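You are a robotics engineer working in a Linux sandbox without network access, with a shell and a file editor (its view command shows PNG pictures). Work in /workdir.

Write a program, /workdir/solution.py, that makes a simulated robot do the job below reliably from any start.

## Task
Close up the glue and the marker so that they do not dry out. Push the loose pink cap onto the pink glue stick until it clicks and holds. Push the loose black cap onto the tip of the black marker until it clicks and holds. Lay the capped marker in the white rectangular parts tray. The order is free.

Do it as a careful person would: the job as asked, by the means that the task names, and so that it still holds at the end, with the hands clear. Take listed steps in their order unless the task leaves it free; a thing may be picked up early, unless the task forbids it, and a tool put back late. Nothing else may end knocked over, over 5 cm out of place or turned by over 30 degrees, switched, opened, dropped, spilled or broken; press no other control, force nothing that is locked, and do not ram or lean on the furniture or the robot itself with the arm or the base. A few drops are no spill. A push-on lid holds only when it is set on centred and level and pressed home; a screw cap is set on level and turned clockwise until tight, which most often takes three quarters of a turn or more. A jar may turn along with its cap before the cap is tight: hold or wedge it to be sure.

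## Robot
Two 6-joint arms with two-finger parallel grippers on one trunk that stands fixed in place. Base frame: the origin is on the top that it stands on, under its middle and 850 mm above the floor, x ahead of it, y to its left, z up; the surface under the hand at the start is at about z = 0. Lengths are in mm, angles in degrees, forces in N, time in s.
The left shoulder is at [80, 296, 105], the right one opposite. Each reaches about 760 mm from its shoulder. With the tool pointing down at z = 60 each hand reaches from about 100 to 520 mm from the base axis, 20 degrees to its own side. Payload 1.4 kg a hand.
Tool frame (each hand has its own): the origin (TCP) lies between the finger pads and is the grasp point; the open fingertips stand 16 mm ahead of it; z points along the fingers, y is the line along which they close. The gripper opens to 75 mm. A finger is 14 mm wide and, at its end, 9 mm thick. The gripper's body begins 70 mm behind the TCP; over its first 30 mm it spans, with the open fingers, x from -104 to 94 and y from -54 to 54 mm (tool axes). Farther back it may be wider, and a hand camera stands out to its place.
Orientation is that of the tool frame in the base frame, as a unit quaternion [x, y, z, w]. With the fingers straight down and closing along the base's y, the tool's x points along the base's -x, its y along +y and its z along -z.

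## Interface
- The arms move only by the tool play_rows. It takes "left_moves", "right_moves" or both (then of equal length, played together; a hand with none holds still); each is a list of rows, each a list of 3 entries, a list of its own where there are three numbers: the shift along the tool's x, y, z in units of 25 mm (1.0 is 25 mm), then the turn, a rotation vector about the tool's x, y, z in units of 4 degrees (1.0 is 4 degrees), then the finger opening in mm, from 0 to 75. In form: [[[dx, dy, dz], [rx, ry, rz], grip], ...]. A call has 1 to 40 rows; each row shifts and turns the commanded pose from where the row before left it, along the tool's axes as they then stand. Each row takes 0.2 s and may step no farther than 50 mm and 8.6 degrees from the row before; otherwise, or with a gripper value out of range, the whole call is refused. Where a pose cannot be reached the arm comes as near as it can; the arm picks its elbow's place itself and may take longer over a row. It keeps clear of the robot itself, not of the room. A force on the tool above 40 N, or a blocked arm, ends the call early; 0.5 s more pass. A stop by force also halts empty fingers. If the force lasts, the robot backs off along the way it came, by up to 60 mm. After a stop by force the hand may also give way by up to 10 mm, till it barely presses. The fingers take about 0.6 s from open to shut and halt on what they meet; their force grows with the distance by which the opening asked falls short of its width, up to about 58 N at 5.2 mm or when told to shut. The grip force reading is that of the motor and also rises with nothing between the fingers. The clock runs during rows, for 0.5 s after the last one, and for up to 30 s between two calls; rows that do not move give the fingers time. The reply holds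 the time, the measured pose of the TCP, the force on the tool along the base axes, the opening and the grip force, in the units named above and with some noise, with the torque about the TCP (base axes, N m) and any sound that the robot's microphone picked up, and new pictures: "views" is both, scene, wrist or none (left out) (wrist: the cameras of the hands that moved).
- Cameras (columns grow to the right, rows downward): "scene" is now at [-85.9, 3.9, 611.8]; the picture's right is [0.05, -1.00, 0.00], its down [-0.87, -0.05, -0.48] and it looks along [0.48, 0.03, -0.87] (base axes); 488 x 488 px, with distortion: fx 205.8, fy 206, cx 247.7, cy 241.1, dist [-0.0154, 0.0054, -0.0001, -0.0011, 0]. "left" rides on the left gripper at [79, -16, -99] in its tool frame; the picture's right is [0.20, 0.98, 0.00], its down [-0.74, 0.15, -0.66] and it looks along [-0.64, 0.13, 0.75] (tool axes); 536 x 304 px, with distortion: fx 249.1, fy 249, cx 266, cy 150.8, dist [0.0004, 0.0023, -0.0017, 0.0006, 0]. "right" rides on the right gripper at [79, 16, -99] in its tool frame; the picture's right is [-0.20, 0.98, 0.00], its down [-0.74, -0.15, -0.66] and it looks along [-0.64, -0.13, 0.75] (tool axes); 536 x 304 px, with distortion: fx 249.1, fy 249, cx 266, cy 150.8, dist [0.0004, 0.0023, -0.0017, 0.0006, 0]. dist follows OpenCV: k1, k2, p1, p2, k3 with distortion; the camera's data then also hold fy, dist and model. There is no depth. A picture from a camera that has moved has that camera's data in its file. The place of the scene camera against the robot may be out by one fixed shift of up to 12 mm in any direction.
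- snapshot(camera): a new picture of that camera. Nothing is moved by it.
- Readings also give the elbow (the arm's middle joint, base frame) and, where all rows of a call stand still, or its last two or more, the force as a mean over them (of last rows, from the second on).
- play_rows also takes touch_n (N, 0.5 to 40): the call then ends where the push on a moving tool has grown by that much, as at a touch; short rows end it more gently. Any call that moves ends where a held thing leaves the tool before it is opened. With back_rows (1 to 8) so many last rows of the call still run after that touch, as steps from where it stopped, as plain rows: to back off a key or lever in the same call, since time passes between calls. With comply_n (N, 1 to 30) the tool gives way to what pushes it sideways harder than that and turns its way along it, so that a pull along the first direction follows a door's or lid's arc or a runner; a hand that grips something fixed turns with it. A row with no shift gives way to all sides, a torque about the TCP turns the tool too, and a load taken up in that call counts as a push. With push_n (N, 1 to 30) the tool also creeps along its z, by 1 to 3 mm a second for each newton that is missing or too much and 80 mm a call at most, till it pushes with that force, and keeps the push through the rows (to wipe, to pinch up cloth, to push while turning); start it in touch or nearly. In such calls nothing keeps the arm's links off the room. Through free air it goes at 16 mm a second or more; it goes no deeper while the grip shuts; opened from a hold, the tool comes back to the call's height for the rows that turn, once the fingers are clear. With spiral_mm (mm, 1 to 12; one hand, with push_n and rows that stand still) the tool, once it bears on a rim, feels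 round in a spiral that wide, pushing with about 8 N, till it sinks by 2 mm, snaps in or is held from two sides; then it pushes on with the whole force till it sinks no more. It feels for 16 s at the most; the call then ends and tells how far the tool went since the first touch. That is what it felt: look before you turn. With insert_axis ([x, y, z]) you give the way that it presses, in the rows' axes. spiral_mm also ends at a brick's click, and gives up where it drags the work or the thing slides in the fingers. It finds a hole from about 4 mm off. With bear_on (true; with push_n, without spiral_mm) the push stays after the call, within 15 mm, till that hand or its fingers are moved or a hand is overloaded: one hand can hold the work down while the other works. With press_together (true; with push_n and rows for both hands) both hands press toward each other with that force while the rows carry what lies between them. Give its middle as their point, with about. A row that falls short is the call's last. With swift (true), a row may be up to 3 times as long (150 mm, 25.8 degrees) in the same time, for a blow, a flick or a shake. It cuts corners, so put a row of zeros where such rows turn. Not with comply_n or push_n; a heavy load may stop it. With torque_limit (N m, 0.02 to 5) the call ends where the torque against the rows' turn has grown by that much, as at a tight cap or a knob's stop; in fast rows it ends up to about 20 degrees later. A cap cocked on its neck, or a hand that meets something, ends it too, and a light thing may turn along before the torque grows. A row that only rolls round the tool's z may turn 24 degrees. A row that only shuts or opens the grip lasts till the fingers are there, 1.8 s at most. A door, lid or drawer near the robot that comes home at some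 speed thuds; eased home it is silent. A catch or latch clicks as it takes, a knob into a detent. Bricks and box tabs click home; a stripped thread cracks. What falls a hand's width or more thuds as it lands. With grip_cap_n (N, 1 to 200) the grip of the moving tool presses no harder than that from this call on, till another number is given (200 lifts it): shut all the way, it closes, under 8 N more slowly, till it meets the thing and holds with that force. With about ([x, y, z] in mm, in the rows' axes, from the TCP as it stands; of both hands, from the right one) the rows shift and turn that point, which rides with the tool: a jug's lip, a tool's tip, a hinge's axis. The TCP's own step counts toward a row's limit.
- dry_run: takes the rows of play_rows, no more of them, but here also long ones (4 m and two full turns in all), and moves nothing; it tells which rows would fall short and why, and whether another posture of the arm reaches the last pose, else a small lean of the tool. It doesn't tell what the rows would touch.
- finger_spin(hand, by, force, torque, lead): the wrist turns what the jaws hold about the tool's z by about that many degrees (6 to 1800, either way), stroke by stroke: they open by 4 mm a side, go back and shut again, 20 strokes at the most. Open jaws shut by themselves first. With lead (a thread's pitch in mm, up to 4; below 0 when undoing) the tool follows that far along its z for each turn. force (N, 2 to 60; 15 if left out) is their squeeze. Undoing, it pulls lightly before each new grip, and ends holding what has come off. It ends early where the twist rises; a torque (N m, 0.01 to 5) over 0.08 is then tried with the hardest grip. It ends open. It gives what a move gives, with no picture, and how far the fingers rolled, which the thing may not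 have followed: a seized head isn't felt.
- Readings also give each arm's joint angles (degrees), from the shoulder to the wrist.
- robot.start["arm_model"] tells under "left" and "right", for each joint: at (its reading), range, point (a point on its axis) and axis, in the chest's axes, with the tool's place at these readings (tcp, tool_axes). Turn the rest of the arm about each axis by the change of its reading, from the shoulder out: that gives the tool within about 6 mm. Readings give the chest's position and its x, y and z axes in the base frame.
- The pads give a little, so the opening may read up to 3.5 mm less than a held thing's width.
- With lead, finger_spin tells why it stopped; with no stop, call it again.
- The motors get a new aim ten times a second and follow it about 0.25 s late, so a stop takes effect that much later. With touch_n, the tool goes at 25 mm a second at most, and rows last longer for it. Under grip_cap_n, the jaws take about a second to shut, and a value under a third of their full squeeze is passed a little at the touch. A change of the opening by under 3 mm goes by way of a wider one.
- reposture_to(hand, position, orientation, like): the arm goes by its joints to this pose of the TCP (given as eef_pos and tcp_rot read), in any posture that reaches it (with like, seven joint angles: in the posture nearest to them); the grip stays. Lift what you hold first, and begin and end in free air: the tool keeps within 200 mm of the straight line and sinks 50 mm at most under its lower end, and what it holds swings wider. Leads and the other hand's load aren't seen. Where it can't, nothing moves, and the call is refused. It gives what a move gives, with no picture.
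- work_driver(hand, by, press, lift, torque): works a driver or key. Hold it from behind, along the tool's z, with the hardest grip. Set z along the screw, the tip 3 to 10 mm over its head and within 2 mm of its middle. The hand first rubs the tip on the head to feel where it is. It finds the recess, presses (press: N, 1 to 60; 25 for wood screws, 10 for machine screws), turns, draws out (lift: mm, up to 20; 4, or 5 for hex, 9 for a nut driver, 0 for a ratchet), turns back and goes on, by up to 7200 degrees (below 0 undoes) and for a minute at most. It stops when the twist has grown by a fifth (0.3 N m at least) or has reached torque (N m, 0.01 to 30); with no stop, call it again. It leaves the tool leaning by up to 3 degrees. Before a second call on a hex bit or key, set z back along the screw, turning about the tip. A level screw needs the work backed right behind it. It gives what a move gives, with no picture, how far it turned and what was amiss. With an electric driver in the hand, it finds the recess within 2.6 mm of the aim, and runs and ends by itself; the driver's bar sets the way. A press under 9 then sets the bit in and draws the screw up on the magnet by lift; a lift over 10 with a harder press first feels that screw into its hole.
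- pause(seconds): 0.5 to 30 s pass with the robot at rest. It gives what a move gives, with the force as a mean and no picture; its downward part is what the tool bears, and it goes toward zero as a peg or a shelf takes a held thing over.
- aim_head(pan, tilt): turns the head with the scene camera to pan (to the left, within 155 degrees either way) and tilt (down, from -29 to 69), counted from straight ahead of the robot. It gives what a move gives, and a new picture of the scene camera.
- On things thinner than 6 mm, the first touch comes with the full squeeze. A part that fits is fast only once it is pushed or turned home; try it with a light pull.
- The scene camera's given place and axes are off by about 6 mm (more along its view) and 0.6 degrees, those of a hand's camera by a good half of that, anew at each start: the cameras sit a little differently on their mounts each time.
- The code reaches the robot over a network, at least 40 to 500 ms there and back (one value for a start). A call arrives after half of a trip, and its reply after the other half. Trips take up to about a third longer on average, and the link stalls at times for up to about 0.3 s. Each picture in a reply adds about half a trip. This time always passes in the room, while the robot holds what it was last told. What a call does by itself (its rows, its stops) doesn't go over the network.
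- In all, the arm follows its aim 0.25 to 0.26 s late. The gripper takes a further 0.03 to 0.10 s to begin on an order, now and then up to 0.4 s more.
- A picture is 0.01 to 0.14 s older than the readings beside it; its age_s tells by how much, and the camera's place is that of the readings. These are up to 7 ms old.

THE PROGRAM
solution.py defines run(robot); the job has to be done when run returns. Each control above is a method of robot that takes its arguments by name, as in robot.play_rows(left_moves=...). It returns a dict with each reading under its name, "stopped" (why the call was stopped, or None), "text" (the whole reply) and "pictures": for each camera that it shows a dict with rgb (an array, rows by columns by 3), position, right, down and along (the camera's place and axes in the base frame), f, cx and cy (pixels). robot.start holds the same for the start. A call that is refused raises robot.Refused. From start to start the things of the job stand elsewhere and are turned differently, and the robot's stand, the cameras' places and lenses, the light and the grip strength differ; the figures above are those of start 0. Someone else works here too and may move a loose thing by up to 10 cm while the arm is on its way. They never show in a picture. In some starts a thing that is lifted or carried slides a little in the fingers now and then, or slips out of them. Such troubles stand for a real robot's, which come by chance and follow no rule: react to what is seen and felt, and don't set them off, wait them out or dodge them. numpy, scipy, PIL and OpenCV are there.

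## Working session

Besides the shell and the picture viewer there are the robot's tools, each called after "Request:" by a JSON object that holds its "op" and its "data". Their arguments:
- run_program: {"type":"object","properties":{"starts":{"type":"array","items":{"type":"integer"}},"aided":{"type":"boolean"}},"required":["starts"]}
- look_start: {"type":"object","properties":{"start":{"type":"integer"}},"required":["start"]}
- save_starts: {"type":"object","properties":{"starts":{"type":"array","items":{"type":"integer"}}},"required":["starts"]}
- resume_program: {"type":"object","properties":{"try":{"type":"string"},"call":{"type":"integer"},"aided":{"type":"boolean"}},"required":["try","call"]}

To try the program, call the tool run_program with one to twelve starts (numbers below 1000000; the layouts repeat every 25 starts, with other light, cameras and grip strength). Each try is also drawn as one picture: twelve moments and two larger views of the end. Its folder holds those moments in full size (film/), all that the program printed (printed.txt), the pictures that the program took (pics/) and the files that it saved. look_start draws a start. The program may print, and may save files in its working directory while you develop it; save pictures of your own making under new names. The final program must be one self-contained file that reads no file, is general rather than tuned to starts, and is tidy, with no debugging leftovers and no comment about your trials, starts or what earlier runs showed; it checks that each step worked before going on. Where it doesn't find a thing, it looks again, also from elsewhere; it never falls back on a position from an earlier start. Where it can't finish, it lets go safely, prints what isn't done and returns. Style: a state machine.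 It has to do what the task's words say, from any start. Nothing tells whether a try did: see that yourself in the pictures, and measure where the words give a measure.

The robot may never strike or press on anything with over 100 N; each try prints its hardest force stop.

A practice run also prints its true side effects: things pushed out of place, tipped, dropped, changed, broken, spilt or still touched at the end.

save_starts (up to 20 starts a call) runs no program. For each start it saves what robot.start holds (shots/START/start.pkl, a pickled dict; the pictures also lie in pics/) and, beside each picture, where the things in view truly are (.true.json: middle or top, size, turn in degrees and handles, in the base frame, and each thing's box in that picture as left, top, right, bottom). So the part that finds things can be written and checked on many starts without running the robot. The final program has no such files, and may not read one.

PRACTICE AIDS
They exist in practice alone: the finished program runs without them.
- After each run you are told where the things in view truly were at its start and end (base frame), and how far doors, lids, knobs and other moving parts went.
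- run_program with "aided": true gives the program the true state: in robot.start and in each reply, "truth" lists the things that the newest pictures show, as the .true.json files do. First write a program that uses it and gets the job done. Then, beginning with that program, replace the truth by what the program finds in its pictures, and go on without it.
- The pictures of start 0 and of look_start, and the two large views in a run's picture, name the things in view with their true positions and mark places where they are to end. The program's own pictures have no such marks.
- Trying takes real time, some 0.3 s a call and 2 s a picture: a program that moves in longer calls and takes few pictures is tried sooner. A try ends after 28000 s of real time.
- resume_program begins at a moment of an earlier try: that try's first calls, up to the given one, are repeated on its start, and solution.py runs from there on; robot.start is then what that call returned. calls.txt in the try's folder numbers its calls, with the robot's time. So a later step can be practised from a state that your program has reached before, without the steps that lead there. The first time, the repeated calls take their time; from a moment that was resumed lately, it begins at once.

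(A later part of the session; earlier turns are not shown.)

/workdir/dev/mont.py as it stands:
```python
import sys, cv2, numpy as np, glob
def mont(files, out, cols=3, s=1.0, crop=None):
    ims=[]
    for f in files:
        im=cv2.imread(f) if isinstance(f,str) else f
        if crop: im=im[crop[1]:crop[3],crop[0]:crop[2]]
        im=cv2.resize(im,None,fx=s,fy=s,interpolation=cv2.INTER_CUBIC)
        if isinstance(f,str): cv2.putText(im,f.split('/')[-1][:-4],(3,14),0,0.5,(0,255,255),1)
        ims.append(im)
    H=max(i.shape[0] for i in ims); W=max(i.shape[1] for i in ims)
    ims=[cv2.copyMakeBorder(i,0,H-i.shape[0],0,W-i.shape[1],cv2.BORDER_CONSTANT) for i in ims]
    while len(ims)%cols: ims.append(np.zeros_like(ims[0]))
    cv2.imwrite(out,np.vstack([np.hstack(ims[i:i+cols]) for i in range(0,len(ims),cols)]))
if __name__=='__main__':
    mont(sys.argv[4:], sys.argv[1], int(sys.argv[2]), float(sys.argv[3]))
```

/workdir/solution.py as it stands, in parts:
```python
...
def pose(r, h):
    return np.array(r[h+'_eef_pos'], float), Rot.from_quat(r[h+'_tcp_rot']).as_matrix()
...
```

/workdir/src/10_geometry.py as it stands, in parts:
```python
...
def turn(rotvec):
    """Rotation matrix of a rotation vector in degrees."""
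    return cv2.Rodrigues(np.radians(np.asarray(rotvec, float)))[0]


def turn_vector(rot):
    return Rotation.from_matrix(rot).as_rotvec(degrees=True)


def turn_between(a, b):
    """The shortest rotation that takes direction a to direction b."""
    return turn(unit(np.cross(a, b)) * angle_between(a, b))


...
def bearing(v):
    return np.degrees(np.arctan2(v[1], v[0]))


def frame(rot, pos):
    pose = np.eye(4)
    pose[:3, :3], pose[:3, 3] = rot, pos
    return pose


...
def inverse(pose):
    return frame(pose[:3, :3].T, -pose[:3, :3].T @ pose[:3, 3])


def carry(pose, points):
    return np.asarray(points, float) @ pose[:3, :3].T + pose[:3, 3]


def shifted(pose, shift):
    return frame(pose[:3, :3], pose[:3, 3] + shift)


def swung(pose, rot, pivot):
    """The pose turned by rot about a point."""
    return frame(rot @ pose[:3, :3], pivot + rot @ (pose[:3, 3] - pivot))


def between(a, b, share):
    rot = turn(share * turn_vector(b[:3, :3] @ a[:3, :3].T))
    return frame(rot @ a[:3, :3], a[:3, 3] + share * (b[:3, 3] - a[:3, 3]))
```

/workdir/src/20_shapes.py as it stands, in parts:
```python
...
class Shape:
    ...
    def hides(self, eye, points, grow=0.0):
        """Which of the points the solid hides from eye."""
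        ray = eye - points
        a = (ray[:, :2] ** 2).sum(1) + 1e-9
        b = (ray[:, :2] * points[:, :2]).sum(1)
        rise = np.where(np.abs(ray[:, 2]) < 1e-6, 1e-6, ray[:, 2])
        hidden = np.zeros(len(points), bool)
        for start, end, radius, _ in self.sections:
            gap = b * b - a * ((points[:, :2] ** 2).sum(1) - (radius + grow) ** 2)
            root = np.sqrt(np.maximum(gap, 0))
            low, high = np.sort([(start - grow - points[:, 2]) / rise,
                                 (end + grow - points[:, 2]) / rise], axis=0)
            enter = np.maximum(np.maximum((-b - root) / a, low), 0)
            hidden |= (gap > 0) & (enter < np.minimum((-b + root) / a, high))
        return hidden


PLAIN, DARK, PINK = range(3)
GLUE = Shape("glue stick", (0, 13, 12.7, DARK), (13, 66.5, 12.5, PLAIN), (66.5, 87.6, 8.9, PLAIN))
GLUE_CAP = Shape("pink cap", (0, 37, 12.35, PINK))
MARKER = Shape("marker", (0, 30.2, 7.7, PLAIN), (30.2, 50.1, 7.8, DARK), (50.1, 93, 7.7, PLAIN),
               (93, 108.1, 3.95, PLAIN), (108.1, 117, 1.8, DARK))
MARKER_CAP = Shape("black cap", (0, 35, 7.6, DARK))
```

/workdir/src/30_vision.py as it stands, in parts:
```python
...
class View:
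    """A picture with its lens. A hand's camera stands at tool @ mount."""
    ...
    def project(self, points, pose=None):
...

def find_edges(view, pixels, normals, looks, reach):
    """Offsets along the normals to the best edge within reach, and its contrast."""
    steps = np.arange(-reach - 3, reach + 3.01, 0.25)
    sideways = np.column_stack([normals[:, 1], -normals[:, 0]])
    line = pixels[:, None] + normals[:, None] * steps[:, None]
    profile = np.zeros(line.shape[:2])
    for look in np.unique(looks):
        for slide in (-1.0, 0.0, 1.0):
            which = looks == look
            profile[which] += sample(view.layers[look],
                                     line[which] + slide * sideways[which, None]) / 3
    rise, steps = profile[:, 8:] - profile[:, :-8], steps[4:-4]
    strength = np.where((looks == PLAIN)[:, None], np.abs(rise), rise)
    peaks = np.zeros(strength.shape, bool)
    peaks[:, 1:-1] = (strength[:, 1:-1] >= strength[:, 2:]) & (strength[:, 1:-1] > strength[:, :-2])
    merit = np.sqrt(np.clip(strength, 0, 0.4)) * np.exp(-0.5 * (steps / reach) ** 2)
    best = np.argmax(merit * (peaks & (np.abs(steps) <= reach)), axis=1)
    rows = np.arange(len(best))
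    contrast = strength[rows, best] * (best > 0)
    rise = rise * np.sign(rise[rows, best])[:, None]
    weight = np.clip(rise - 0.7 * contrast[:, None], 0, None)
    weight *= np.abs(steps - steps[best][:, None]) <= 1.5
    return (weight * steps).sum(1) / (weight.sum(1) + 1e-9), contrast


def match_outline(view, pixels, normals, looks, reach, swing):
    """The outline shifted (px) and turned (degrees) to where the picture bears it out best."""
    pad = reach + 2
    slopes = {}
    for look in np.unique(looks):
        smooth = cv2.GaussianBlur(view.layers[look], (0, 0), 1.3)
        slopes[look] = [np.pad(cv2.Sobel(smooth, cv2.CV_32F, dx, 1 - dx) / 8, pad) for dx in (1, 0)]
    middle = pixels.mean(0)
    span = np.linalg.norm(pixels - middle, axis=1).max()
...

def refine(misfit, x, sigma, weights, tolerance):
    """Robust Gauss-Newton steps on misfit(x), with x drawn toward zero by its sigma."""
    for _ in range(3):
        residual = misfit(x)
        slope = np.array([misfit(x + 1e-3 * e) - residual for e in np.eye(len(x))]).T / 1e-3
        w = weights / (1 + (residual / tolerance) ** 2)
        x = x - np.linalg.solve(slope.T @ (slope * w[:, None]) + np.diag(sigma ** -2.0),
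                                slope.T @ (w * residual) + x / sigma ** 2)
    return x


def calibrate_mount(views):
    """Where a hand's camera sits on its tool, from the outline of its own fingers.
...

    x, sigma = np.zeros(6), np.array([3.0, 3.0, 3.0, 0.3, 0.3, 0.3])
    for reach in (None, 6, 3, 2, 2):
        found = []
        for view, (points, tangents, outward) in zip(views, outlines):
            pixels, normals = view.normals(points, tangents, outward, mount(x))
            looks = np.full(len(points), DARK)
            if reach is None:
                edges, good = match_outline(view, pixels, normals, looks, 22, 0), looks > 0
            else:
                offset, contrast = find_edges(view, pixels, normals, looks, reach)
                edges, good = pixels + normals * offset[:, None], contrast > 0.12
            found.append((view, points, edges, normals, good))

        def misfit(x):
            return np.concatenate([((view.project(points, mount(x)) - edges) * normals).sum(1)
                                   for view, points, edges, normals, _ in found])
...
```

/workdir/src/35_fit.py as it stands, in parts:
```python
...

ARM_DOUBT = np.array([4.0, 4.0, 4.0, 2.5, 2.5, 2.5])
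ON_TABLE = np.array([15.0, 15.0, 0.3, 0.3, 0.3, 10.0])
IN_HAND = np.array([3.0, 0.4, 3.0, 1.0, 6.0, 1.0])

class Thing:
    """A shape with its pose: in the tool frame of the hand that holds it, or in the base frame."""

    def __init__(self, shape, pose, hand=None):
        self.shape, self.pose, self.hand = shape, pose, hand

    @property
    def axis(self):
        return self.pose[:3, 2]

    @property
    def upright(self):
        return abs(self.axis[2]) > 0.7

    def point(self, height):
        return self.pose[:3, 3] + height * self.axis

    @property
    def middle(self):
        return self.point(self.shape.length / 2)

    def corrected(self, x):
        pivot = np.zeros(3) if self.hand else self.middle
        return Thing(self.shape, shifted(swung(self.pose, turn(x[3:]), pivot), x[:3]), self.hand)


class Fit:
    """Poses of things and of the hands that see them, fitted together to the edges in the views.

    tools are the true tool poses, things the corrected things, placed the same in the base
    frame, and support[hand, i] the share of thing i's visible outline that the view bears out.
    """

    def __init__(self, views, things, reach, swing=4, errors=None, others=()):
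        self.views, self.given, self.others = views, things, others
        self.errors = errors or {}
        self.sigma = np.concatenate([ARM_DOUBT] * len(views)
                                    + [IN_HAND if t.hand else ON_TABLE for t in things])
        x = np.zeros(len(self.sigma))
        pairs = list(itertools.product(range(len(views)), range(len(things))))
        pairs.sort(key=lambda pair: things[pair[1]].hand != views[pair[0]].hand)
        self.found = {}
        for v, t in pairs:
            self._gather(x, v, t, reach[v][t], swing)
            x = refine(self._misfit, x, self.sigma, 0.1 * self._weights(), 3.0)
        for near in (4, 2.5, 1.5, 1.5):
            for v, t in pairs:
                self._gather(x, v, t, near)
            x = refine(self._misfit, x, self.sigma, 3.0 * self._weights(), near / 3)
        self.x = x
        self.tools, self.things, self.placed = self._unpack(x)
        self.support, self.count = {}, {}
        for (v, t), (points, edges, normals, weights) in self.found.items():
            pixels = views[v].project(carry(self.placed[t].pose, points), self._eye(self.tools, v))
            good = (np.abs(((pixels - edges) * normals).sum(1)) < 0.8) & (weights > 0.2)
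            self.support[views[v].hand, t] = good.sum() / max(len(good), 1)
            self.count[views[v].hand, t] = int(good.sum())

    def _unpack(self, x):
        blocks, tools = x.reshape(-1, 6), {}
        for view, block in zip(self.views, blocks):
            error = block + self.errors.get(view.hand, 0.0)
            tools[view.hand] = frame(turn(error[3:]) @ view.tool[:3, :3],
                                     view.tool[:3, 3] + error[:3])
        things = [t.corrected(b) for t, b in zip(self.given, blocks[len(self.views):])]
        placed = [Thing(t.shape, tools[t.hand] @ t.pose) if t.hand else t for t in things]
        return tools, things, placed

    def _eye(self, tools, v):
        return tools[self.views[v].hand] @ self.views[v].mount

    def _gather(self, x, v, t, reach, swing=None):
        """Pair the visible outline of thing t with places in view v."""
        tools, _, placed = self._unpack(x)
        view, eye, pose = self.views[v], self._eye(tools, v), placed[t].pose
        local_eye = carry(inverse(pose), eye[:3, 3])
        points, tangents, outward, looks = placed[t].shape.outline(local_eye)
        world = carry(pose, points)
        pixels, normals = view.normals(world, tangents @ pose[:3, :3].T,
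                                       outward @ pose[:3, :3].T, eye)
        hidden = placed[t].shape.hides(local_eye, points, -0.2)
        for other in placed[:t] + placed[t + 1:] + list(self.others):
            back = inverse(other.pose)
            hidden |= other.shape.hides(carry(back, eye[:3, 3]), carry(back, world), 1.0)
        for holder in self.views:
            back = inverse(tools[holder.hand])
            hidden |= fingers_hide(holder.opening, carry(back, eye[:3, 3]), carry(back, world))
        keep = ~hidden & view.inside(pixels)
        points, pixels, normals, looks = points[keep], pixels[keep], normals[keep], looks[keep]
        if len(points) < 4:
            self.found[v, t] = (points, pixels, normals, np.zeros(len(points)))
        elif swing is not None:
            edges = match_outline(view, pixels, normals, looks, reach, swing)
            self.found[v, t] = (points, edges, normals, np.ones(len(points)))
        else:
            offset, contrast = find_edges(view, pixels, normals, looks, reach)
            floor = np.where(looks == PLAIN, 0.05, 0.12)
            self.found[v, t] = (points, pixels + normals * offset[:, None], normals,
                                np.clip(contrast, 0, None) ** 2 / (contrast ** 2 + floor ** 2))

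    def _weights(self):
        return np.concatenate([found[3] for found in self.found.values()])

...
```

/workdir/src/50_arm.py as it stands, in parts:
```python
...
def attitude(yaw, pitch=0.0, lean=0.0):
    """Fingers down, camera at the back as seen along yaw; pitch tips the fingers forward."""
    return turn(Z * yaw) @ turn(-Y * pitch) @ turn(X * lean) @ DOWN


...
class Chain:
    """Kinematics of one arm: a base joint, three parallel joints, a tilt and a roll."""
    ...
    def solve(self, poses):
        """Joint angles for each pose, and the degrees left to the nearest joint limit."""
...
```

```bash
cd /workdir && python - <<'E'
import re
p='src/30_vision.py'; s=open(p).read()
old=s[s.index('def match_outline'):s.index('def refine')]
new='''def match_outline(view, pixels, normals, looks, reach, swing=0.0, zoom=0.0):
    """The outline shifted (px), turned (degrees) and zoomed to where the picture bears it out."""
    pad = reach + 2
    slopes = {}
    for look in np.unique(looks):
        smooth = cv2.GaussianBlur(view.layers[look], (0, 0), 1.3)
        slopes[look] = [np.pad(cv2.Sobel(smooth, cv2.CV_32F, dx, 1 - dx) / 8, pad) for dx in (1, 0)]
    middle = pixels.mean(0)
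    span = np.linalg.norm(pixels - middle, axis=1).max()
    shifts = np.arange(-reach, reach + 1)
    nearness = 1 - 0.1 * (shifts[:, None] ** 2 + shifts ** 2) / reach ** 2

    def spread(limit, step):
        count = int(limit / step + 0.5)
        return np.arange(-count, count + 1) * step

    best = (-1.0, pixels)
    for angle, growth in itertools.product(spread(swing, np.degrees(2.5 / span)),
                                           spread(zoom, max(0.04, 2.5 / span))):
        rot = turn(Z * angle)[:2, :2]
        moved = (pixels - middle) @ rot.T * (1 + growth) + middle
        score = np.zeros((len(shifts),) * 2, np.float32)
        for (u, v), (nx, ny), look in zip(np.round(moved).astype(int), normals @ rot.T, looks):
            if 0 <= u < view.size[0] and 0 <= v < view.size[1]:
                gx, gy = (s[v + 2:v + 2 * pad - 1, u + 2:u + 2 * pad - 1] for s in slopes[look])
                across = gx * nx + gy * ny
                across = np.abs(across) if look == PLAIN else across
                clean = np.maximum(across - np.abs(gx * ny - gy * nx), 0)
                score += clean / (clean + (0.015 if look == PLAIN else 0.03))
        score *= nearness
        row, column = np.unravel_index(score.argmax(), score.shape)
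        if score.max() > best[0]:
            best = (score.max(), moved + [shifts[column], shifts[row]])
    return best[1]


'''
s=s.replace(old,new).replace("looks, 22, 0)","looks, 22)")
open(p,'w').write(s)

p='src/35_fit.py'; s=open(p).read()
old=s[s.index('class Fit:'):s.index('    def _eye')]
new='''class Fit:
    """Poses of things and of the hands that see them, fitted together to the edges in the views.

    doubt is how far (mm) the things may lie from where they are expected, and errors how far
    each hand was last found from its reading. Afterwards tools are the true tool poses, things
    the corrected things, placed the same in the base frame, and support[hand, i] the share of
    thing i's visible outline that this hand's view bears out.
    """

    def __init__(self, views, things, doubt, errors, others=()):
        self.views, self.given, self.others = views, things, others
        self.sigma = np.concatenate([ARM_DOUBT] * len(views)
                                    + [IN_HAND if t.hand else ON_TABLE for t in things])
        x = np.concatenate([errors[view.hand] for view in views] + [np.zeros(6)] * len(things))
        pairs = list(itertools.product(range(len(views)), range(len(things))))
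        pairs.sort(key=lambda pair: things[pair[1]].hand != views[pair[0]].hand)
        self.found = {}
        for v, t in pairs:
            own = things[t].hand == views[v].hand
            self._gather(x, v, t, doubt=min(doubt, 6) if own else doubt)
            x = refine(self._misfit, x, self.sigma, 0.1 * self._weights(), 3.0)
        for near in (4, 2.5, 1.5, 1.5):
            for v, t in pairs:
                self._gather(x, v, t, near=near)
            x = refine(self._misfit, x, self.sigma, 3.0 * self._weights(), near / 3)
        self.errors = {view.hand: x[6 * v:6 * v + 6] for v, view in enumerate(views)}
        self.tools, self.things, self.placed = self._unpack(x)
        self.support, self.count = {}, {}
        for (v, t), (points, edges, normals, weights) in self.found.items():
            pixels = views[v].project(carry(self.placed[t].pose, points), self._eye(self.tools, v))
            good = (np.abs(((pixels - edges) * normals).sum(1)) < 0.8) & (weights > 0.2)
            self.support[views[v].hand, t] = good.sum() / max(len(good), 1)
            self.count[views[v].hand, t] = int(good.sum())

    def _unpack(self, x):
        blocks = x.reshape(-1, 6)
        tools = {view.hand: erred(view.tool, block) for view, block in zip(self.views, blocks)}
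        things = [t.corrected(b) for t, b in zip(self.given, blocks[len(self.views):])]
        placed = [Thing(t.shape, tools[t.hand] @ t.pose) if t.hand else t for t in things]
        return tools, things, placed

'''
s=s.replace(old,new)
s=s.replace('''    def _gather(self, x, v, t, reach, swing=None):
        """Pair the visible outline of thing t with places in view v."""''','''    def _gather(self, x, v, t, near=None, doubt=None):
        """Pair the visible outline of thing t with places in view v, as a whole or edge by edge."""''')
s=s.replace('''        elif swing is not None:
            edges = match_outline(view, pixels, normals, looks, reach, swing)
''','''        elif doubt:
            share = doubt / np.linalg.norm(placed[t].middle - eye[:3, 3])
            swing = 2 + doubt / (8 if placed[t].upright else 2)
            edges = match_outline(view, pixels, normals, looks,
                                  int(min(3 + share * view.focus[0], 70)), swing, 0.7 * share)
''')
s=s.replace("find_edges(view, pixels, normals, looks, reach)","find_edges(view, pixels, normals, looks, near)")
s=s.replace("ARM_DOUBT = np.array([4.0, 4.0, 4.0,","ARM_DOUBT = np.array([6.0, 6.0, 6.0,")
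s=s.replace('''class Thing:''','''def erred(tool, error):
    """The true pose of a tool that is off its reading by a shift and a turn."""
    return frame(turn(error[3:]) @ tool[:3, :3], tool[:3, 3] + error[:3])


class Thing:''')
open(p,'w').write(s)

p='src/20_shapes.py'; s=open(p).read()
s=s.replace('''        return hidden

''','''        return hidden

    def distance(self, points):
        """How far the points are from the solid."""
        radial = np.hypot(points[..., 0], points[..., 1])
        gaps = []
        for start, end, radius, _ in self.sections:
            a, b = radial - radius, np.abs(points[..., 2] - (start + end) / 2) - (end - start) / 2
            gaps.append(np.hypot(a.clip(0), b.clip(0)) + np.maximum(a, b).clip(None, 0))
        return np.min(gaps, axis=0)

''')
open(p,'w').write(s)
E
cat > src/55_rig.py <<'E'
def line(start, goal, step=40.0, sweep=7.0):
    """Poses in even steps along the straight way from start to goal."""
    count = max(np.linalg.norm(goal[:3, 3] - start[:3, 3]) / step,
                np.linalg.norm(turn_vector(goal[:3, :3] @ start[:3, :3].T)) / sweep)
    count = int(count) + 1
    return [between(start, goal, (i + 1) / count) for i in range(count)]


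class Rig:
    """The robot's arms and cameras, with what was last asked of them and last read."""

    def __init__(self, robot):
        self.robot, self.reply = robot, robot.start
        chest = np.array(robot.start["chest position"], float)
        self.chains = {hand: Chain(robot.start["arm_model"][hand], chest) for hand in HANDS}
        self.command = {hand: self.tool(hand) for hand in HANDS}
        self.grip = {hand: min(self.opening(hand), 75.0) for hand in HANDS}
        self.mounts = dict.fromkeys(HANDS)
        self.errors = {hand: np.zeros(6) for hand in HANDS}

    def tool(self, hand):
        return frame(Rotation.from_quat(self.reply[hand + "_tcp_rot"]).as_matrix(),
                     self.reply[hand + "_eef_pos"])

    def true_tool(self, hand):
        return erred(self.tool(hand), self.errors[hand])

    def opening(self, hand):
        return float(self.reply[hand + "_opening"])

    def force(self, hand):
        return np.array(self.reply[hand + "_wrist_force"], float)

    def view(self, camera):
        picture = self.robot.snapshot(camera=camera)["pictures"][camera]
        if camera not in HANDS:
            return View(picture)
        return View(picture, camera, self.tool(camera), self.mounts[camera], self.opening(camera))

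    def play(self, paths, grips=None, **options):
        """Lead each hand through its poses. Returns whether the call ran to its end."""
        self.grip.update(grips or {})
        count = max(len(path) for path in paths.values())
        for first in range(0, count, 40):
            moves = {hand + "_moves": [self._row(hand, path[min(i, len(path) - 1)])
                                       for i in range(first, min(first + 40, count))]
                     for hand, path in paths.items()}
            self.reply = self.robot.play_rows(**moves, **options)
            if self.reply["stopped"]:
                self.command.update({hand: self.tool(hand) for hand in paths})
                return False
        return True

    def _row(self, hand, pose):
        step = inverse(self.command[hand]) @ pose
        self.command[hand] = pose
        return [(step[:3, 3] / 25).tolist(), (turn_vector(step[:3, :3]) / 4).tolist(),
                float(self.grip[hand])]

    def move(self, hand, goal, step=40.0, **options):
        return self.play({hand: line(self.command[hand], goal, step)}, **options)

    def set_grip(self, hand, opening, **options):
        return self.play({hand: [self.command[hand]]}, {hand: opening}, **options)

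    def aimed(self, hand, goal):
        """The command that brings the true tool to goal."""
        return self.command[hand] @ inverse(self.true_tool(hand)) @ goal


E
cat > dev/build.py <<'E'
import sys, glob
files = sorted(glob.glob('/workdir/src/*.py')) + ['/workdir/dev/%s.py' % a for a in sys.argv[1:]]
open('/workdir/solution.py', 'w').write(''.join(open(f).read() for f in files).rstrip('\n') + '\n')
E
cat > dev/dbg.py <<'E'

import pickle, time
np.set_printoptions(precision=2, suppress=True, linewidth=200)
def drawfit(F, v, s=2, size=(200, 170), gamma=0.8, label=''):
    view = F.views[v]; allp = []
    for (vv, t), (points, edges, normals, w) in F.found.items():
        if vv != v or not len(points): continue
        px = view.project(carry(F.placed[t].pose, points), F._eye(F.tools, v))
        good = (np.abs(((px-edges)*normals).sum(1)) < .8) & (w > .2)
        allp += list(zip(px, good))
    P = np.array([a[0] for a in allp]) if allp else np.array([[268, 152.]])
    c = ((P.min(0)+P.max(0))/2).clip(0, view.size)
    wh = np.array(size).astype(int)
    o = np.round(c-wh/2).astype(int)
    im = cv2.copyMakeBorder((255*(view.rgb[..., ::-1]/255)**gamma).astype(np.uint8), 300, 300, 300, 300, 0)[o[1]+300:o[1]+300+wh[1], o[0]+300:o[0]+300+wh[0]]
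    im = cv2.resize(im, None, fx=s, fy=s, interpolation=cv2.INTER_CUBIC)
    for p, g in allp:
        cv2.circle(im, tuple(int(round(a)) for a in (p-o+.5)*s-.5), 1, (0, 255, 0) if g else (255, 0, 0), -1)
    cv2.putText(im, label, (3, 14), 0, 0.5, (0, 255, 255), 1)
    return im
def truth(r, name):
    for th in r.get('truth', []):
        if th['name'] == name: return th
FITS = []
_fit_init = Fit.__init__
def _logged(self, views, things, doubt, errors, *a, **k):
    t0 = time.time()
    errors0 = {h: e.copy() for h, e in errors.items()}
    _fit_init(self, views, things, doubt, errors, *a, **k)
    n = len(FITS); FITS.append(0)
    print('  fit', n, [t.shape.name for t in things], doubt, ' '.join('%s%d:%.2f/%d' % (h[0], t, s, self.count[h, t]) for (h, t), s in self.support.items()),
          ' '.join('%s%s' % (h[0], e.round(1)) for h, e in self.errors.items()), '%.1fs' % (time.time()-t0))
    for v in range(len(views)):
        cv2.imwrite('fit%03d%s.png' % (n, views[v].hand[0]), drawfit(self, v, label='%d %s' % (n, views[v].hand)))
    pickle.dump(dict(views=[dict(rgb=v.rgb.astype(np.uint8), f=v.focus[0], fy=v.focus[1], cx=v.centre[0], cy=v.centre[1], dist=v.dist, position=v.pose[:3, 3], right=v.pose[:3, 0], down=v.pose[:3, 1], along=v.pose[:3, 2], hand=v.hand, tool=v.tool, mount=v.mount, opening=v.opening) for v in views],
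                     things=[(t.shape.name, t.pose, t.hand) for t in things], doubt=doubt, errors=errors0, out=[(t.shape.name, t.pose, t.hand) for t in self.things], out_errors=self.errors,
                     others=[(t.shape.name, t.pose, t.hand) for t in self.others]), open('fit%03d.pkl' % n, 'wb'))
Fit.__init__ = _logged
E
cat > dev/e5.py <<'E'

def run(robot):
    rig = Rig(robot)
    T = {n: np.array(truth(robot.start, n)['centre']) * (1, 1, 0) for n in ('glue stick', 'glue cap')}
    def att(h, p, pitch, yaw=0): return attitude(bearing(np.array(p) - rig.chains[h].base) + yaw, pitch)
    park = {h: frame(attitude(-SIDE[h]*40, 25), [250, 270*SIDE[h], 190]) for h in HANDS}
    rig.play({h: line(rig.command[h], park[h]) for h in HANDS})
    vs = {h: [rig.view(h)] for h in HANDS}
    rig.play({h: [park[h]] for h in HANDS}, {h: 25 for h in HANDS})
    for h in HANDS:
        rig.mounts[h], sup = calibrate_mount(vs[h] + [rig.view(h)]); print(h, rig.mounts[h][:3, 3], sup)
    def measure(hands, things, doubt):
        F = Fit([rig.view(h) for h in hands], things, doubt, rig.errors)
        rig.errors.update(F.errors)
        for a, b in zip(things, F.things): a.pose = b.pose
        return F
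    cap = Thing(GLUE_CAP, frame(np.eye(3), T['glue cap'])); stick = Thing(GLUE, frame(np.eye(3), T['glue stick']))
    h = 'right'; R = att(h, cap.middle, 27)
    def grasp(back): return frame(R, cap.point(25) - R @ [-1, 0, 8 + back])
    rig.grip[h] = 50
    rig.move(h, shifted(grasp(100), 30*Z))
    rig.move(h, grasp(70))
    measure([h], [cap], 25)
    rig.move(h, rig.aimed(h, grasp(25)))
    measure([h], [cap], 6)
    rig.move(h, rig.aimed(h, grasp(0)), 15)
    measure([h], [cap], 4)
    cap = Thing(GLUE_CAP, inverse(rig.true_tool(h)) @ cap.pose, h); print(cap.point(25), cap.axis)
    rig.set_grip(h, 0); print(rig.reply['text'])
    rig.move(h, shifted(rig.command[h], 125*Z))
    measure([h], [cap], 6); print(cap.point(25), cap.axis, rig.opening(h))
    yaw = bearing(stick.middle - rig.chains[h].base)
    yl = bearing(stick.middle - rig.chains['left'].base)
    d = (yaw - yl - 90) / 2; yaw -= d; yl += d
    print('yaws', yaw, yl)
    R = attitude(yaw, 27); R = turn_between(R @ cap.axis, Z) @ R
    over = frame(R, stick.point(stick.shape.length + 30) - R @ cap.point(0))
    rig.move(h, over)
    Rl = attitude(yl, 25); eye = rig.mounts['left']
    watch = frame(Rl, stick.point(75) - Rl @ (eye[:3, 3] + 215 * eye[:3, 2]))
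    print('room', rig.chains['left'].solve(watch)[1], rig.chains[h].solve(over)[1], watch[:3, 3])
    rig.move('left', shifted(watch, 40*Z)); rig.move('left', watch)
    def state(F):
        c, b = F.placed; loc = carry(inverse(b.pose), c.point(0))
        print('mouth', loc, 'tilt', b.pose[:3, :3].T @ c.axis * 57.3, 'inhand', cap.point(25), cap.axis*57.3, 'cmd-read', rig.command[h][:3, 3] - rig.tool(h)[:3, 3], 'F', rig.force(h))
    def aim(F, height):
        c, b = F.placed
        g = swung(F.tools[h], turn_between(c.axis, b.axis), c.point(0))
        return rig.aimed(h, shifted(g, b.point(height) - c.point(0)))
    F = measure(HANDS, [cap, stick], 25); state(F)
    for height in (100, 94, 91, 89):
        rig.move(h, aim(F, height), 10)
        F = measure(HANDS, [cap, stick], 4); state(F)
    for k in range(9):
        rig.move(h, shifted(rig.command[h], -4*Z), 2); print(rig.reply['text'][:200] if rig.reply['stopped'] else '', [l for l in rig.reply['text'].split('\n') if 'ound' in l or 'click' in l], list(set(rig.reply) - set(robot.start)))
        F = measure(HANDS, [cap, stick], 4); state(F)
        print(truth(rig.reply, 'glue cap'), truth(rig.reply, 'glue stick'))
    rig.move(h, shifted(rig.command[h], 30*Z), 5)
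    rig.view('left')
    rig.move(h, shifted(rig.command[h], -21*Z), 5)
    rig.set_grip(h, 50)
    rig.move(h, shifted(rig.command[h], 50*Z))
    rig.view('left')
E
python dev/build.py dbg e5 && python -c "import ast;ast.parse(open('solution.py').read())"
```

```text
(no output)
```

Request:
{"op": "run_program", "data": {"starts": [3], "aided": true}}

```text
start 3: the program ran to its end; ended at 73 s after 66 calls; force stops 0; side effects: glue stick tipped; glue stick was pushed out of place; picture: runs/007_start3/film.png
truly, at the start (base frame, mm): glue stick middle [282.0, -82.0, 44.0], turned 154.0 degrees; marker middle [290.0, 79.0, 8.0], turned 0.0 degrees; piece tray top [541.0, 150.0, 4.0], turned 26.0 degrees; cup lid middle [457.0, 340.0, 120.0], turned -100.0 degrees; lid stopper middle [438.0, 348.0, 132.0], turned to 0.0 degrees (shut 0.0, open 80.0); cup middle [452.0, 332.0, 76.0], turned -100.0 degrees; stepped puzzle piece middle [411.0, -212.0, 3.0], turned -174.0 degrees; marker cap middle [320.0, 141.0, 18.0], turned -90.0 degrees; suction tool middle [525.0, -408.0, 60.0], turned -152.0 degrees; puzzle tile middle [435.0, -159.0, 3.0], turned -84.0 degrees; lid stopper middle [555.0, 329.0, 132.0], turned to 0.0 degrees (shut 0.0, open 80.0); glue cap middle [270.0, -190.0, 19.0], turned -90.0 degrees; cup pallet middle [250.0, -405.0, 25.0], turned -90.0 degrees; puzzle tray middle [541.0, 150.0, 6.0], turned 26.0 degrees; cup lid middle [570.0, 343.0, 120.0], turned -54.0 degrees; L-shaped puzzle piece middle [399.0, -114.0, 3.0], turned -172.0 degrees
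truly, at the end (base frame, mm): glue stick middle [248.0, -122.0, 12.0], turned 133.0 degrees; marker middle [290.0, 79.0, 8.0], turned 0.0 degrees; piece tray top [541.0, 150.0, 4.0], turned 26.0 degrees; glue cap middle [366.0, 34.0, 19.0], turned -5.0 degrees; marker cap middle [320.0, 141.0, 18.0], turned -90.0 degrees; L-shaped puzzle piece middle [399.0, -114.0, 3.0], turned -172.0 degrees; puzzle tile middle [435.0, -159.0, 3.0], turned -84.0 degrees; stepped puzzle piece middle [411.0, -212.0, 3.0], turned -174.0 degrees; puzzle bar middle [579.0, -88.0, 3.0], turned -178.0 degrees; coffee spoon middle [445.0, 293.0, 93.0], turned -111.0 degrees; cup pallet middle [250.0, -405.0, 25.0], turned -90.0 degrees; puzzle bar middle [588.0, -196.0, 3.0], turned -176.0 degrees; puzzle tray middle [541.0, 150.0, 6.0], turned 26.0 degrees; cup middle [452.0, 332.0, 76.0], turned -100.0 degrees; cup lid middle [457.0, 340.0, 120.0], turned -100.0 degrees; lid stopper middle [555.0, 329.0, 132.0], turned to 0.0 degrees (shut 0.0, open 80.0)
truly, parts that move: lid stopper turns from 0 (shut) to 80 (open) degrees: 0 at the start, 0 to 0 on the way, 0 at the end; lid stopper turns from 0 (shut) to 80 (open) degrees: 0 at the start, 0 to 0 on the way, 0 at the end; lid stopper turns from 0 (shut) to 80 (open) degrees: 0 at the start, 0 to 0 on the way, 0 at the end; lid stopper turns from 0 (shut) to 80 (open) degrees: 0 at the start, 0 to 0 on the way, 0 at the end
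n about the tool's z of"]
  fit 14 ['pink cap', 'glue stick'] 4 r0:0.62/26 l0:1.00/36 l1:0.24/23 r1:0.43/21 l[-0.7 -2.7  3.4  3.  -2.4 -1.9] r[1.1 2.9 1.1 0.3 0.5 0.8] 0.5s
mouth [27.27 11.61 88.12] tilt [-9.84 -5.17 56.21] inhand [ 2.31 -0.1   4.93] [-28.32  -0.53 -49.81] cmd-read [-21.87 -19.18 -20.86] F [ 1.   1.2 11. ]
{'name': 'glue cap', 'centre': [311.0, -57.0, 106.0], 'size': [25.0, 25.0, 37.0], 'yaw': -78.0, 'tilt': 8, 'foot_top_z': [86.0, 127.0]} {'name': 'glue stick', 'centre': [292.0, -73.0, 45.0], 'size': [25.0, 25.0, 88.0], 'yaw': 155.0, 'tilt': 17, 'foot_top_z': [-2.0, 92.0]}
 [] ["right joints allow a turn about the tool's z of"]
  fit 15 ['pink cap', 'glue stick'] 4 r0:0.70/28 l0:0.94/31 l1:0.34/30 r1:0.36/17 l[-1.2 -4.5  0.9  5.4 -5.4 -1. ] r[ 1.2  3.9  1.3  2.1 -2.9 -0.6] 0.5s
mouth [33.26  9.89 87.13] tilt [-15.02  -5.27  55.05] inhand [ 2.56 -0.02  4.37] [-28.26  -0.47 -49.85] cmd-read [-24.97 -22.98 -22.76] F [ 3.7  2.3 11.1]
{'name': 'glue cap', 'centre': [315.0, -53.0, 105.0], 'size': [25.0, 25.0, 37.0], 'yaw': -78.0, 'tilt': 9, 'foot_top_z': [84.0, 126.0]} {'name': 'glue stick', 'centre': [293.0, -72.0, 45.0], 'size': [25.0, 25.0, 88.0], 'yaw': 155.0, 'tilt': 21, 'foot_top_z': [-2.0, 92.0]}
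 [] ["right joints allow a turn about the tool's z of"]
  fit 16 ['pink cap', 'glue stick'] 4 r0:0.68/23 l0:1.00/28 l1:0.22/20 r1:0.25/12 l[-1.5 -2.5 -2.1  1.3 -2.1 -1.2] r[ 2.   3.1 -2.2  0.5 -0.8  0.2] 0.5s
mouth [38.11 11.48 81.82] tilt [-11.56  -4.66  55.93] inhand [ 2.11 -0.05  4.92] [-29.95  -0.49 -48.85] cmd-read [-26.37 -23.78 -25.26] F [ 4.1  3.6 10.1]
{'name': 'glue cap', 'centre': [316.0, -52.0, 103.0], 'size': [25.0, 25.0, 37.0], 'yaw': -78.0, 'tilt': 10, 'foot_top_z': [82.0, 125.0]} {'name': 'glue stick', 'centre': [293.0, -72.0, 45.0], 'size': [25.0, 25.0, 88.0], 'yaw': 155.0, 'tilt': 23, 'foot_top_z': [-2.0, 92.0]}
 [] ["right joints allow a turn about the tool's z of"]
  fit 17 ['pink cap', 'glue stick'] 4 r0:0.80/28 l0:0.09/1 l1:0.05/3 r1:0.00/0 l[-0.2  1.2  0.1  0.3  0.5  0.2] r[-0.5 -0.5 -2.1 -0.4 -0.4 -0. ] 0.5s
mouth [-3.12 -0.37 53.8 ] tilt [-1.2   0.21 57.29] inhand [ 1.58 -0.09  5.62] [-31.19  -0.63 -48.06] cmd-read [-2.27 -0.88 -2.96] F [ 0.5 -0.3  0. ]
{'name': 'glue cap', 'centre': [289.0, -78.0, 74.0], 'size': [25.0, 25.0, 37.0], 'yaw': -78.0, 'tilt': 0, 'foot_top_z': [55.0, 93.0]} {'name': 'glue stick', 'centre': [248.0, -122.0, 13.0], 'size': [25.0, 25.0, 88.0], 'yaw': 133.0, 'tilt': 90, 'foot_top_z': [-5.0, 30.0]}
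```

```bash
cd /workdir && cut -c1-260 runs/007_start3/printed.txt | grep -v "^{'name" | head -70; python dev/mont.py /tmp/m.png 4 1 runs/007_start3/fit00[4-9]?.png
```

```text
left [  80.58  -17.85 -103.35] 0.722972972972973
right [ 78.69  17.54 -93.85] 0.6756756756756757
  fit 0 ['pink cap'] 25 r0:1.00/68 r[-0.  -0.   4.7 -0.4  2.7 -0.2] 0.1s
  fit 1 ['pink cap'] 6 r0:0.94/64 r[-0.4 -0.3  2.6 -0.   1.8 -0.2] 0.1s
  fit 2 ['pink cap'] 4 r0:0.94/64 r[-0.2 -0.   0.4  0.5  0.5 -0.1] 0.1s
[-0.87 -0.1   7.91] [-0.48 -0.01 -0.88]
time_s: 14.8
left_eef_pos: [251.0, 267.8, 189.1]
left_tcp_rot: [0.332, 0.918, -0.072, 0.205]
left_wrist_force: [-0.3, 0.0, -0.8]
left_mean force: [-0.48, 0.02, -0.66]
left_moment: [-0.02, -0.05, 0.02]
left_opening: 25.2
left_grasp_force: 0.1
left_joint angles: [4.5, -26.1, 0.0, 110.1, 75.0, 75.9, -32.7]
left_elbow: [-37.4, 306.2, 343.5]
right_eef_pos: [270.4, -189.7, 30.4]
right_tcp_rot: [-0.233, 0.94, 0.052, 0.244]
right_wrist_force: [-0.7, -1.1, -0.7]
right_mean force: [-1.0, -0.81, -0.69]
right_moment: [0.0, -0.01, 0.0]
right_opening: 24.0
right_grasp_force: 59.2
right_joint angles: [28.5, -21.4, 0.0, 145.8, 26.6, 91.3, 0.3]
right_elbow: [-3.7, -337.5, 351.5]
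right joints allow a turn about the tool's z of: [130.0, -130.0]
chest position: [0.1, 0.0, 105.0]
chest axes: [[1.0, 0.0, 0.0], [0.0, 1.0, 0.0], [0.0, 0.0, 1.0]]
head pan, tilt: [-7.2, 51.9]
  fit 3 ['pink cap'] 6 r0:0.62/25 r[ 0.  0.  0.  0. -0. -0.] 0.1s
[ 0.89 -0.1   5.96] [-0.5  -0.01 -0.87] 24.0
yaws 37.32196336671419 -52.67803663328581
room [42.29] [38.04] [226.4  -27.43 103.84]
  fit 4 ['pink cap', 'glue stick'] 25 r0:0.81/34 l0:0.00/0 l1:0.78/60 r1:0.89/55 l[-2.6  2.2  6.1 -0.  -2.1 -0.7] r[ 1.3 -2.4  3.3  1.1 -1.1  0.4] 0.6s
mouth [-10.54  -6.21 122.52] tilt [ 2.19  1.44 57.24] inhand [ 1.48 -0.12  5.74] [-31.54  -0.62 -47.84] cmd-read [ 3.08  1.   -1.68] F [-2.5 -0.6 -1.9]
  fit 5 ['pink cap', 'glue stick'] 4 r0:0.88/37 l0:0.00/0 l1:0.79/61 r1:0.93/56 l[-1.8  1.8  5.3 -0.4 -2.1 -0.8] r[ 1.8 -1.7  2.2  1.1 -1.1  0.8] 0.4s
mouth [ 1.62  1.59 99.02] tilt [-0.43 -0.61 57.3 ] inhand [ 1.61 -0.13  5.62] [-31.21  -0.74 -48.05] cmd-read [ 1.43  0.51 -1.84] F [0.7 1.8 0.5]
  fit 6 ['pink cap', 'glue stick'] 4 r0:0.76/32 l0:0.00/0 l1:0.79/61 r1:0.85/53 l[-2.6  2.1  5.9 -0.3 -2.1 -0.5] r[ 2.5 -2.2 -1.5  0.5 -0.1 -0. ] 0.6s
mouth [ 0.22 -1.07 89.72] tilt [ 0.85  0.74 57.29] inhand [ 1.66 -0.13  5.59] [-31.23  -0.73 -48.04] cmd-read [ 0.97  0.49 -1.29] F [-0.4 -0.2  1. ]
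  fit 7 ['pink cap', 'glue stick'] 4 r0:0.83/35 l0:0.00/0 l1:0.78/59 r1:0.87/53 l[-2.6  2.3  6.3 -0.2 -2.  -0.5] r[ 2.7 -2.3 -0.1  0.6 -0.1 -0. ] 0.4s
mouth [ 0.44 -0.81 91.42] tilt [-0.37 -0.46 57.3 ] inhand [ 1.85 -0.11  5.31] [-30.69  -0.73 -48.38] cmd-read [ 0.7   0.97 -0.14] F [1.4 2.  0.1]
  fit 8 ['pink cap', 'glue stick'] 4 r0:0.83/35 l0:0.00/0 l1:0.79/60 r1:0.87/53 l[-2.8  2.6  5.5 -0.5 -2.2 -0.5] r[ 2.9 -2.6 -0.3  0.6 -0.3 -0. ] 0.5s
mouth [ 0.55 -0.52 89.99] tilt [-0.86 -0.83 57.29] inhand [ 2.09 -0.05  4.9 ] [-30.09  -0.67 -48.76] cmd-read [ 0.63  1.62 -1.16] F [-2.2 -2.3 -2. ]
 [] ["right joints allow a turn about the tool's z of"]
  fit 9 ['pink cap', 'glue stick'] 4 r0:0.88/37 l0:0.00/0 l1:0.89/66 r1:0.91/53 l[-0.8 -2.3 -3.7 -0.1 -3.7 -1.3] r[ 1.4  1.6  1.1  1.4 -0.5  0.1] 0.6s
mouth [ 4.72  2.19 89.7 ] tilt [-0.87 -1.29 57.28] inhand [ 1.79 -0.09  5.32] [-30.89  -0.68 -48.26] cmd-read [-0.97 -0.48 -3.56] F [-0.3 -0.3  4.7]
 [] ["right joints allow a turn about the tool's z of"]
  fit 10 ['pink cap', 'glue stick'] 4 r0:0.83/35 l0:1.00/12 l1:0.79/59 r1:0.93/50 l[-4.  -0.4  5.6  4.1 -6.4 -1. ] r[ 2.5 -0.3  2.4  3.7 -2.7 -0.7] 0.7s
mouth [ 4.74  1.99 91.9 ] tilt [-3.61 -3.69 57.07] inhand [ 1.39 -0.11  5.71] [-32.36  -0.71 -47.29] cmd-read [-6.97 -5.58 -8.26] F [0.5 0.5 8.3]
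 [] ["right joints allow a turn about the tool's z of"]
  fit 11 ['pink cap', 'glue stick'] 4 r0:0.81/34 l0:0.93/14 l1:0.78/75 r1:0.91/48 l[-3.7 -0.5  7.5  5.8 -7.4 -1. ] r[ 3.1 -0.   3.6  4.3 -3.4 -0.3] 0.4s
mouth [ 6.17  3.65 93.07] tilt [-5.75 -4.87 56.8 ] inhand [ 1.2  -0.11  5.8 ] [-32.72  -0.68 -47.03] cmd-read [ -9.97  -9.68 -11.86] F [ 0.3 -0.2 11.1]
 [] ["right joints allow a turn about the tool's z of"]
  fit 12 ['pink cap', 'glue stick'] 4 r0:0.74/31 l0:0.89/16 l1:0.82/81 r1:0.92/47 l[-3.9 -0.8  7.8  7.3 -8.9 -1.1] r[ 3.4  0.4  4.1  5.5 -4.2 -0.3] 0.7s
mouth [ 8.61  5.34 93.88] tilt [-9.74 -7.7  55.94] inhand [ 1.72 -0.06  5.05] [-31.08  -0.62 -48.13] cmd-read [-14.47 -13.28 -15.46] F [ 0.2  0.9 10.8]
 [] ["right joints allow a turn about the tool's z of"]
  fit 13 ['pink cap', 'glue stick'] 4 r0:0.71/27 l0:1.00/29 l1:0.20/20 r1:0.72/36 l[-1.1 -0.5  5.5 -0.5  1.  -1.3] r[2.4 1.1 1.1 2.9 0.  0.7] 0.6s
mouth [18.51  9.46 89.59] tilt [-4.34 -5.25 56.89] inhand [ 1.34 -0.06  5.5 ] [-33.06  -0.68 -46.8 ] cmd-read [-17.77 -16.18 -18.56] F [ 0.2  0.8 10.5]
 [] ["right joints allow a turn about the tool's z of"]
  fit 14 ['pink cap', 'glue stick'] 4 r0:0.62/26 l0:1.00/36 l1:0.24/23 r1:0.43/21 l[-0.7 -2.7  3.4  3.  -2.4 -1.9] r[1.1 2.9 1.1 0.3 0.5 0.8] 0.5s
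mouth [27.27 11.61 88.12] tilt [-9.84 -5.17 56.21] inhand [ 2.31 -0.1   4.93] [-28.32  -0.53 -49.81] cmd-read [-21.87 -19.18 -20.86] F [ 1.   1.2 11. ]
 [] ["right joints allow a turn about the tool's z of"]
  fit 15 ['pink cap', 'glue stick'] 4 r0:0.70/28 l0:0.94/31 l1:0.34/30 r1:0.36/17 l[-1.2 -4.5  0.9  5.4 -5.4 -1. ] r[ 1.2  3.9  1.3  2.1 -2.9 -0.6] 0.5s
mouth [33.26  9.89 87.13] tilt [-15.02  -5.27  55.05] inhand [ 2.56 -0.02  4.37] [-28.26  -0.47 -49.85] cmd-read [-24.97 -22.98 -22.76] F [ 3.7  2.3 11.1]
 [] ["right joints allow a turn about the tool's z of"]
  fit 16 ['pink cap', 'glue stick'] 4 r0:0.68/23 l0:1.00/28 l1:0.22/20 r1:0.25/12 l[-1.5 -2.5 -2.1  1.3 -2.1 -1.2] r[ 2.   3.1 -2.2  0.5 -0.8  0.2] 0.5s
mouth [38.11 11.48 81.82] tilt [-11.56  -4.66  55.93] inhand [ 2.11 -0.05  4.92] [-29.95  -0.49 -48.85] cmd-read [-26.37 -23.78 -25.26] F [ 4.1  3.6 10.1]
 [] ["right joints allow a turn about the tool's z of"]
  fit 17 ['pink cap', 'glue stick'] 4 r0:0.80/28 l0:0.09/1 l1:0.05/3 r1:0.00/0 l[-0.2  1.2  0.1  0.3  0.5  0.2] r[-0.5 -0.5 -2.1 -0.4 -0.4 -0. ] 0.5s
mouth [-3.12 -0.37 53.8 ] tilt [-1.2   0.21 57.29] inhand [ 1.58 -0.09  5.62] [-31.19  -0.63 -48.06] cmd-read [-2.27 -0.88 -2.96] F [ 0.5 -0.3  0. ]
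```

View /tmp/m.png

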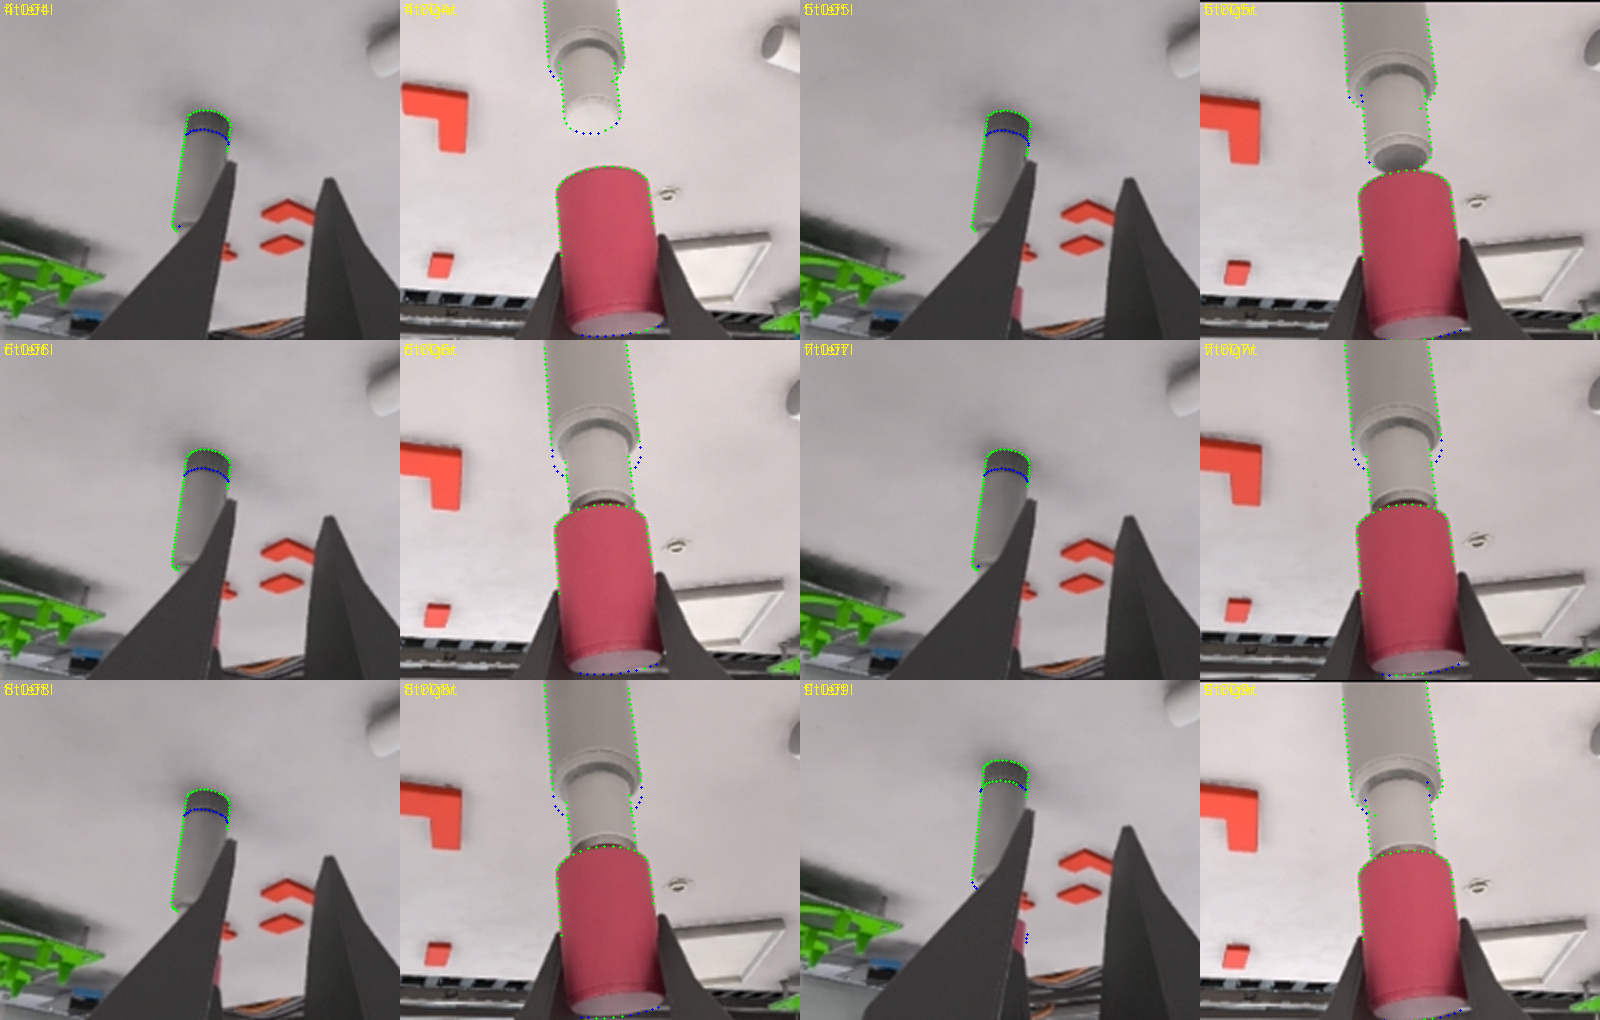

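```bash
cd /workdir && cat >> dev/dbg.py <<'E'
LOG = []
_play = Rig.play
def _play_logged(self, paths, *a, **k):
    ok = _play(self, paths, *a, **k)
    r = {key: v for key, v in self.reply.items() if key != 'pictures'}
    LOG.append((r, {h: p.copy() for h, p in self.command.items()}, list(paths)))
    pickle.dump(LOG, open('log.pkl', 'wb'))
    extra = [l for l in r['text'].split('\n') if not l.startswith(('left', 'right', 'chest', 'head', 'time_s'))]
    if extra or not ok: print('  !', r['time_s'], r['stopped'], extra)
    return ok
Rig.play = _play_logged
E
cat > dev/e6.py <<'E'

def run(robot):
    rig = Rig(robot)
    h = 'right'
    rig.grip[h] = 0
    for p, R in (([400, -280, 20], attitude(0, 35)), ([400, -280, 20], attitude(0, 10, 25)), ([400, -280, 20], attitude(40, 30, -20))):
        rig.move(h, frame(R, np.array(p) + 60*Z))
        for z in (0, -10, -20, -30, -40):
            rig.move(h, frame(R, np.array(p) + z*Z), 10)
            rig.view(h)
            print(rig.command[h][:3, 3] - rig.tool(h)[:3, 3], rig.force(h), rig.reply[h+'_moment'])
        for d in (20*Y, -20*Y, 20*X, -20*X):
            rig.move(h, frame(R, np.array(p) - 40*Z + d), 10)
        rig.move(h, frame(R, np.array(p) + 60*Z))
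E
python dev/build.py dbg e6
```

```text
(no output)
```

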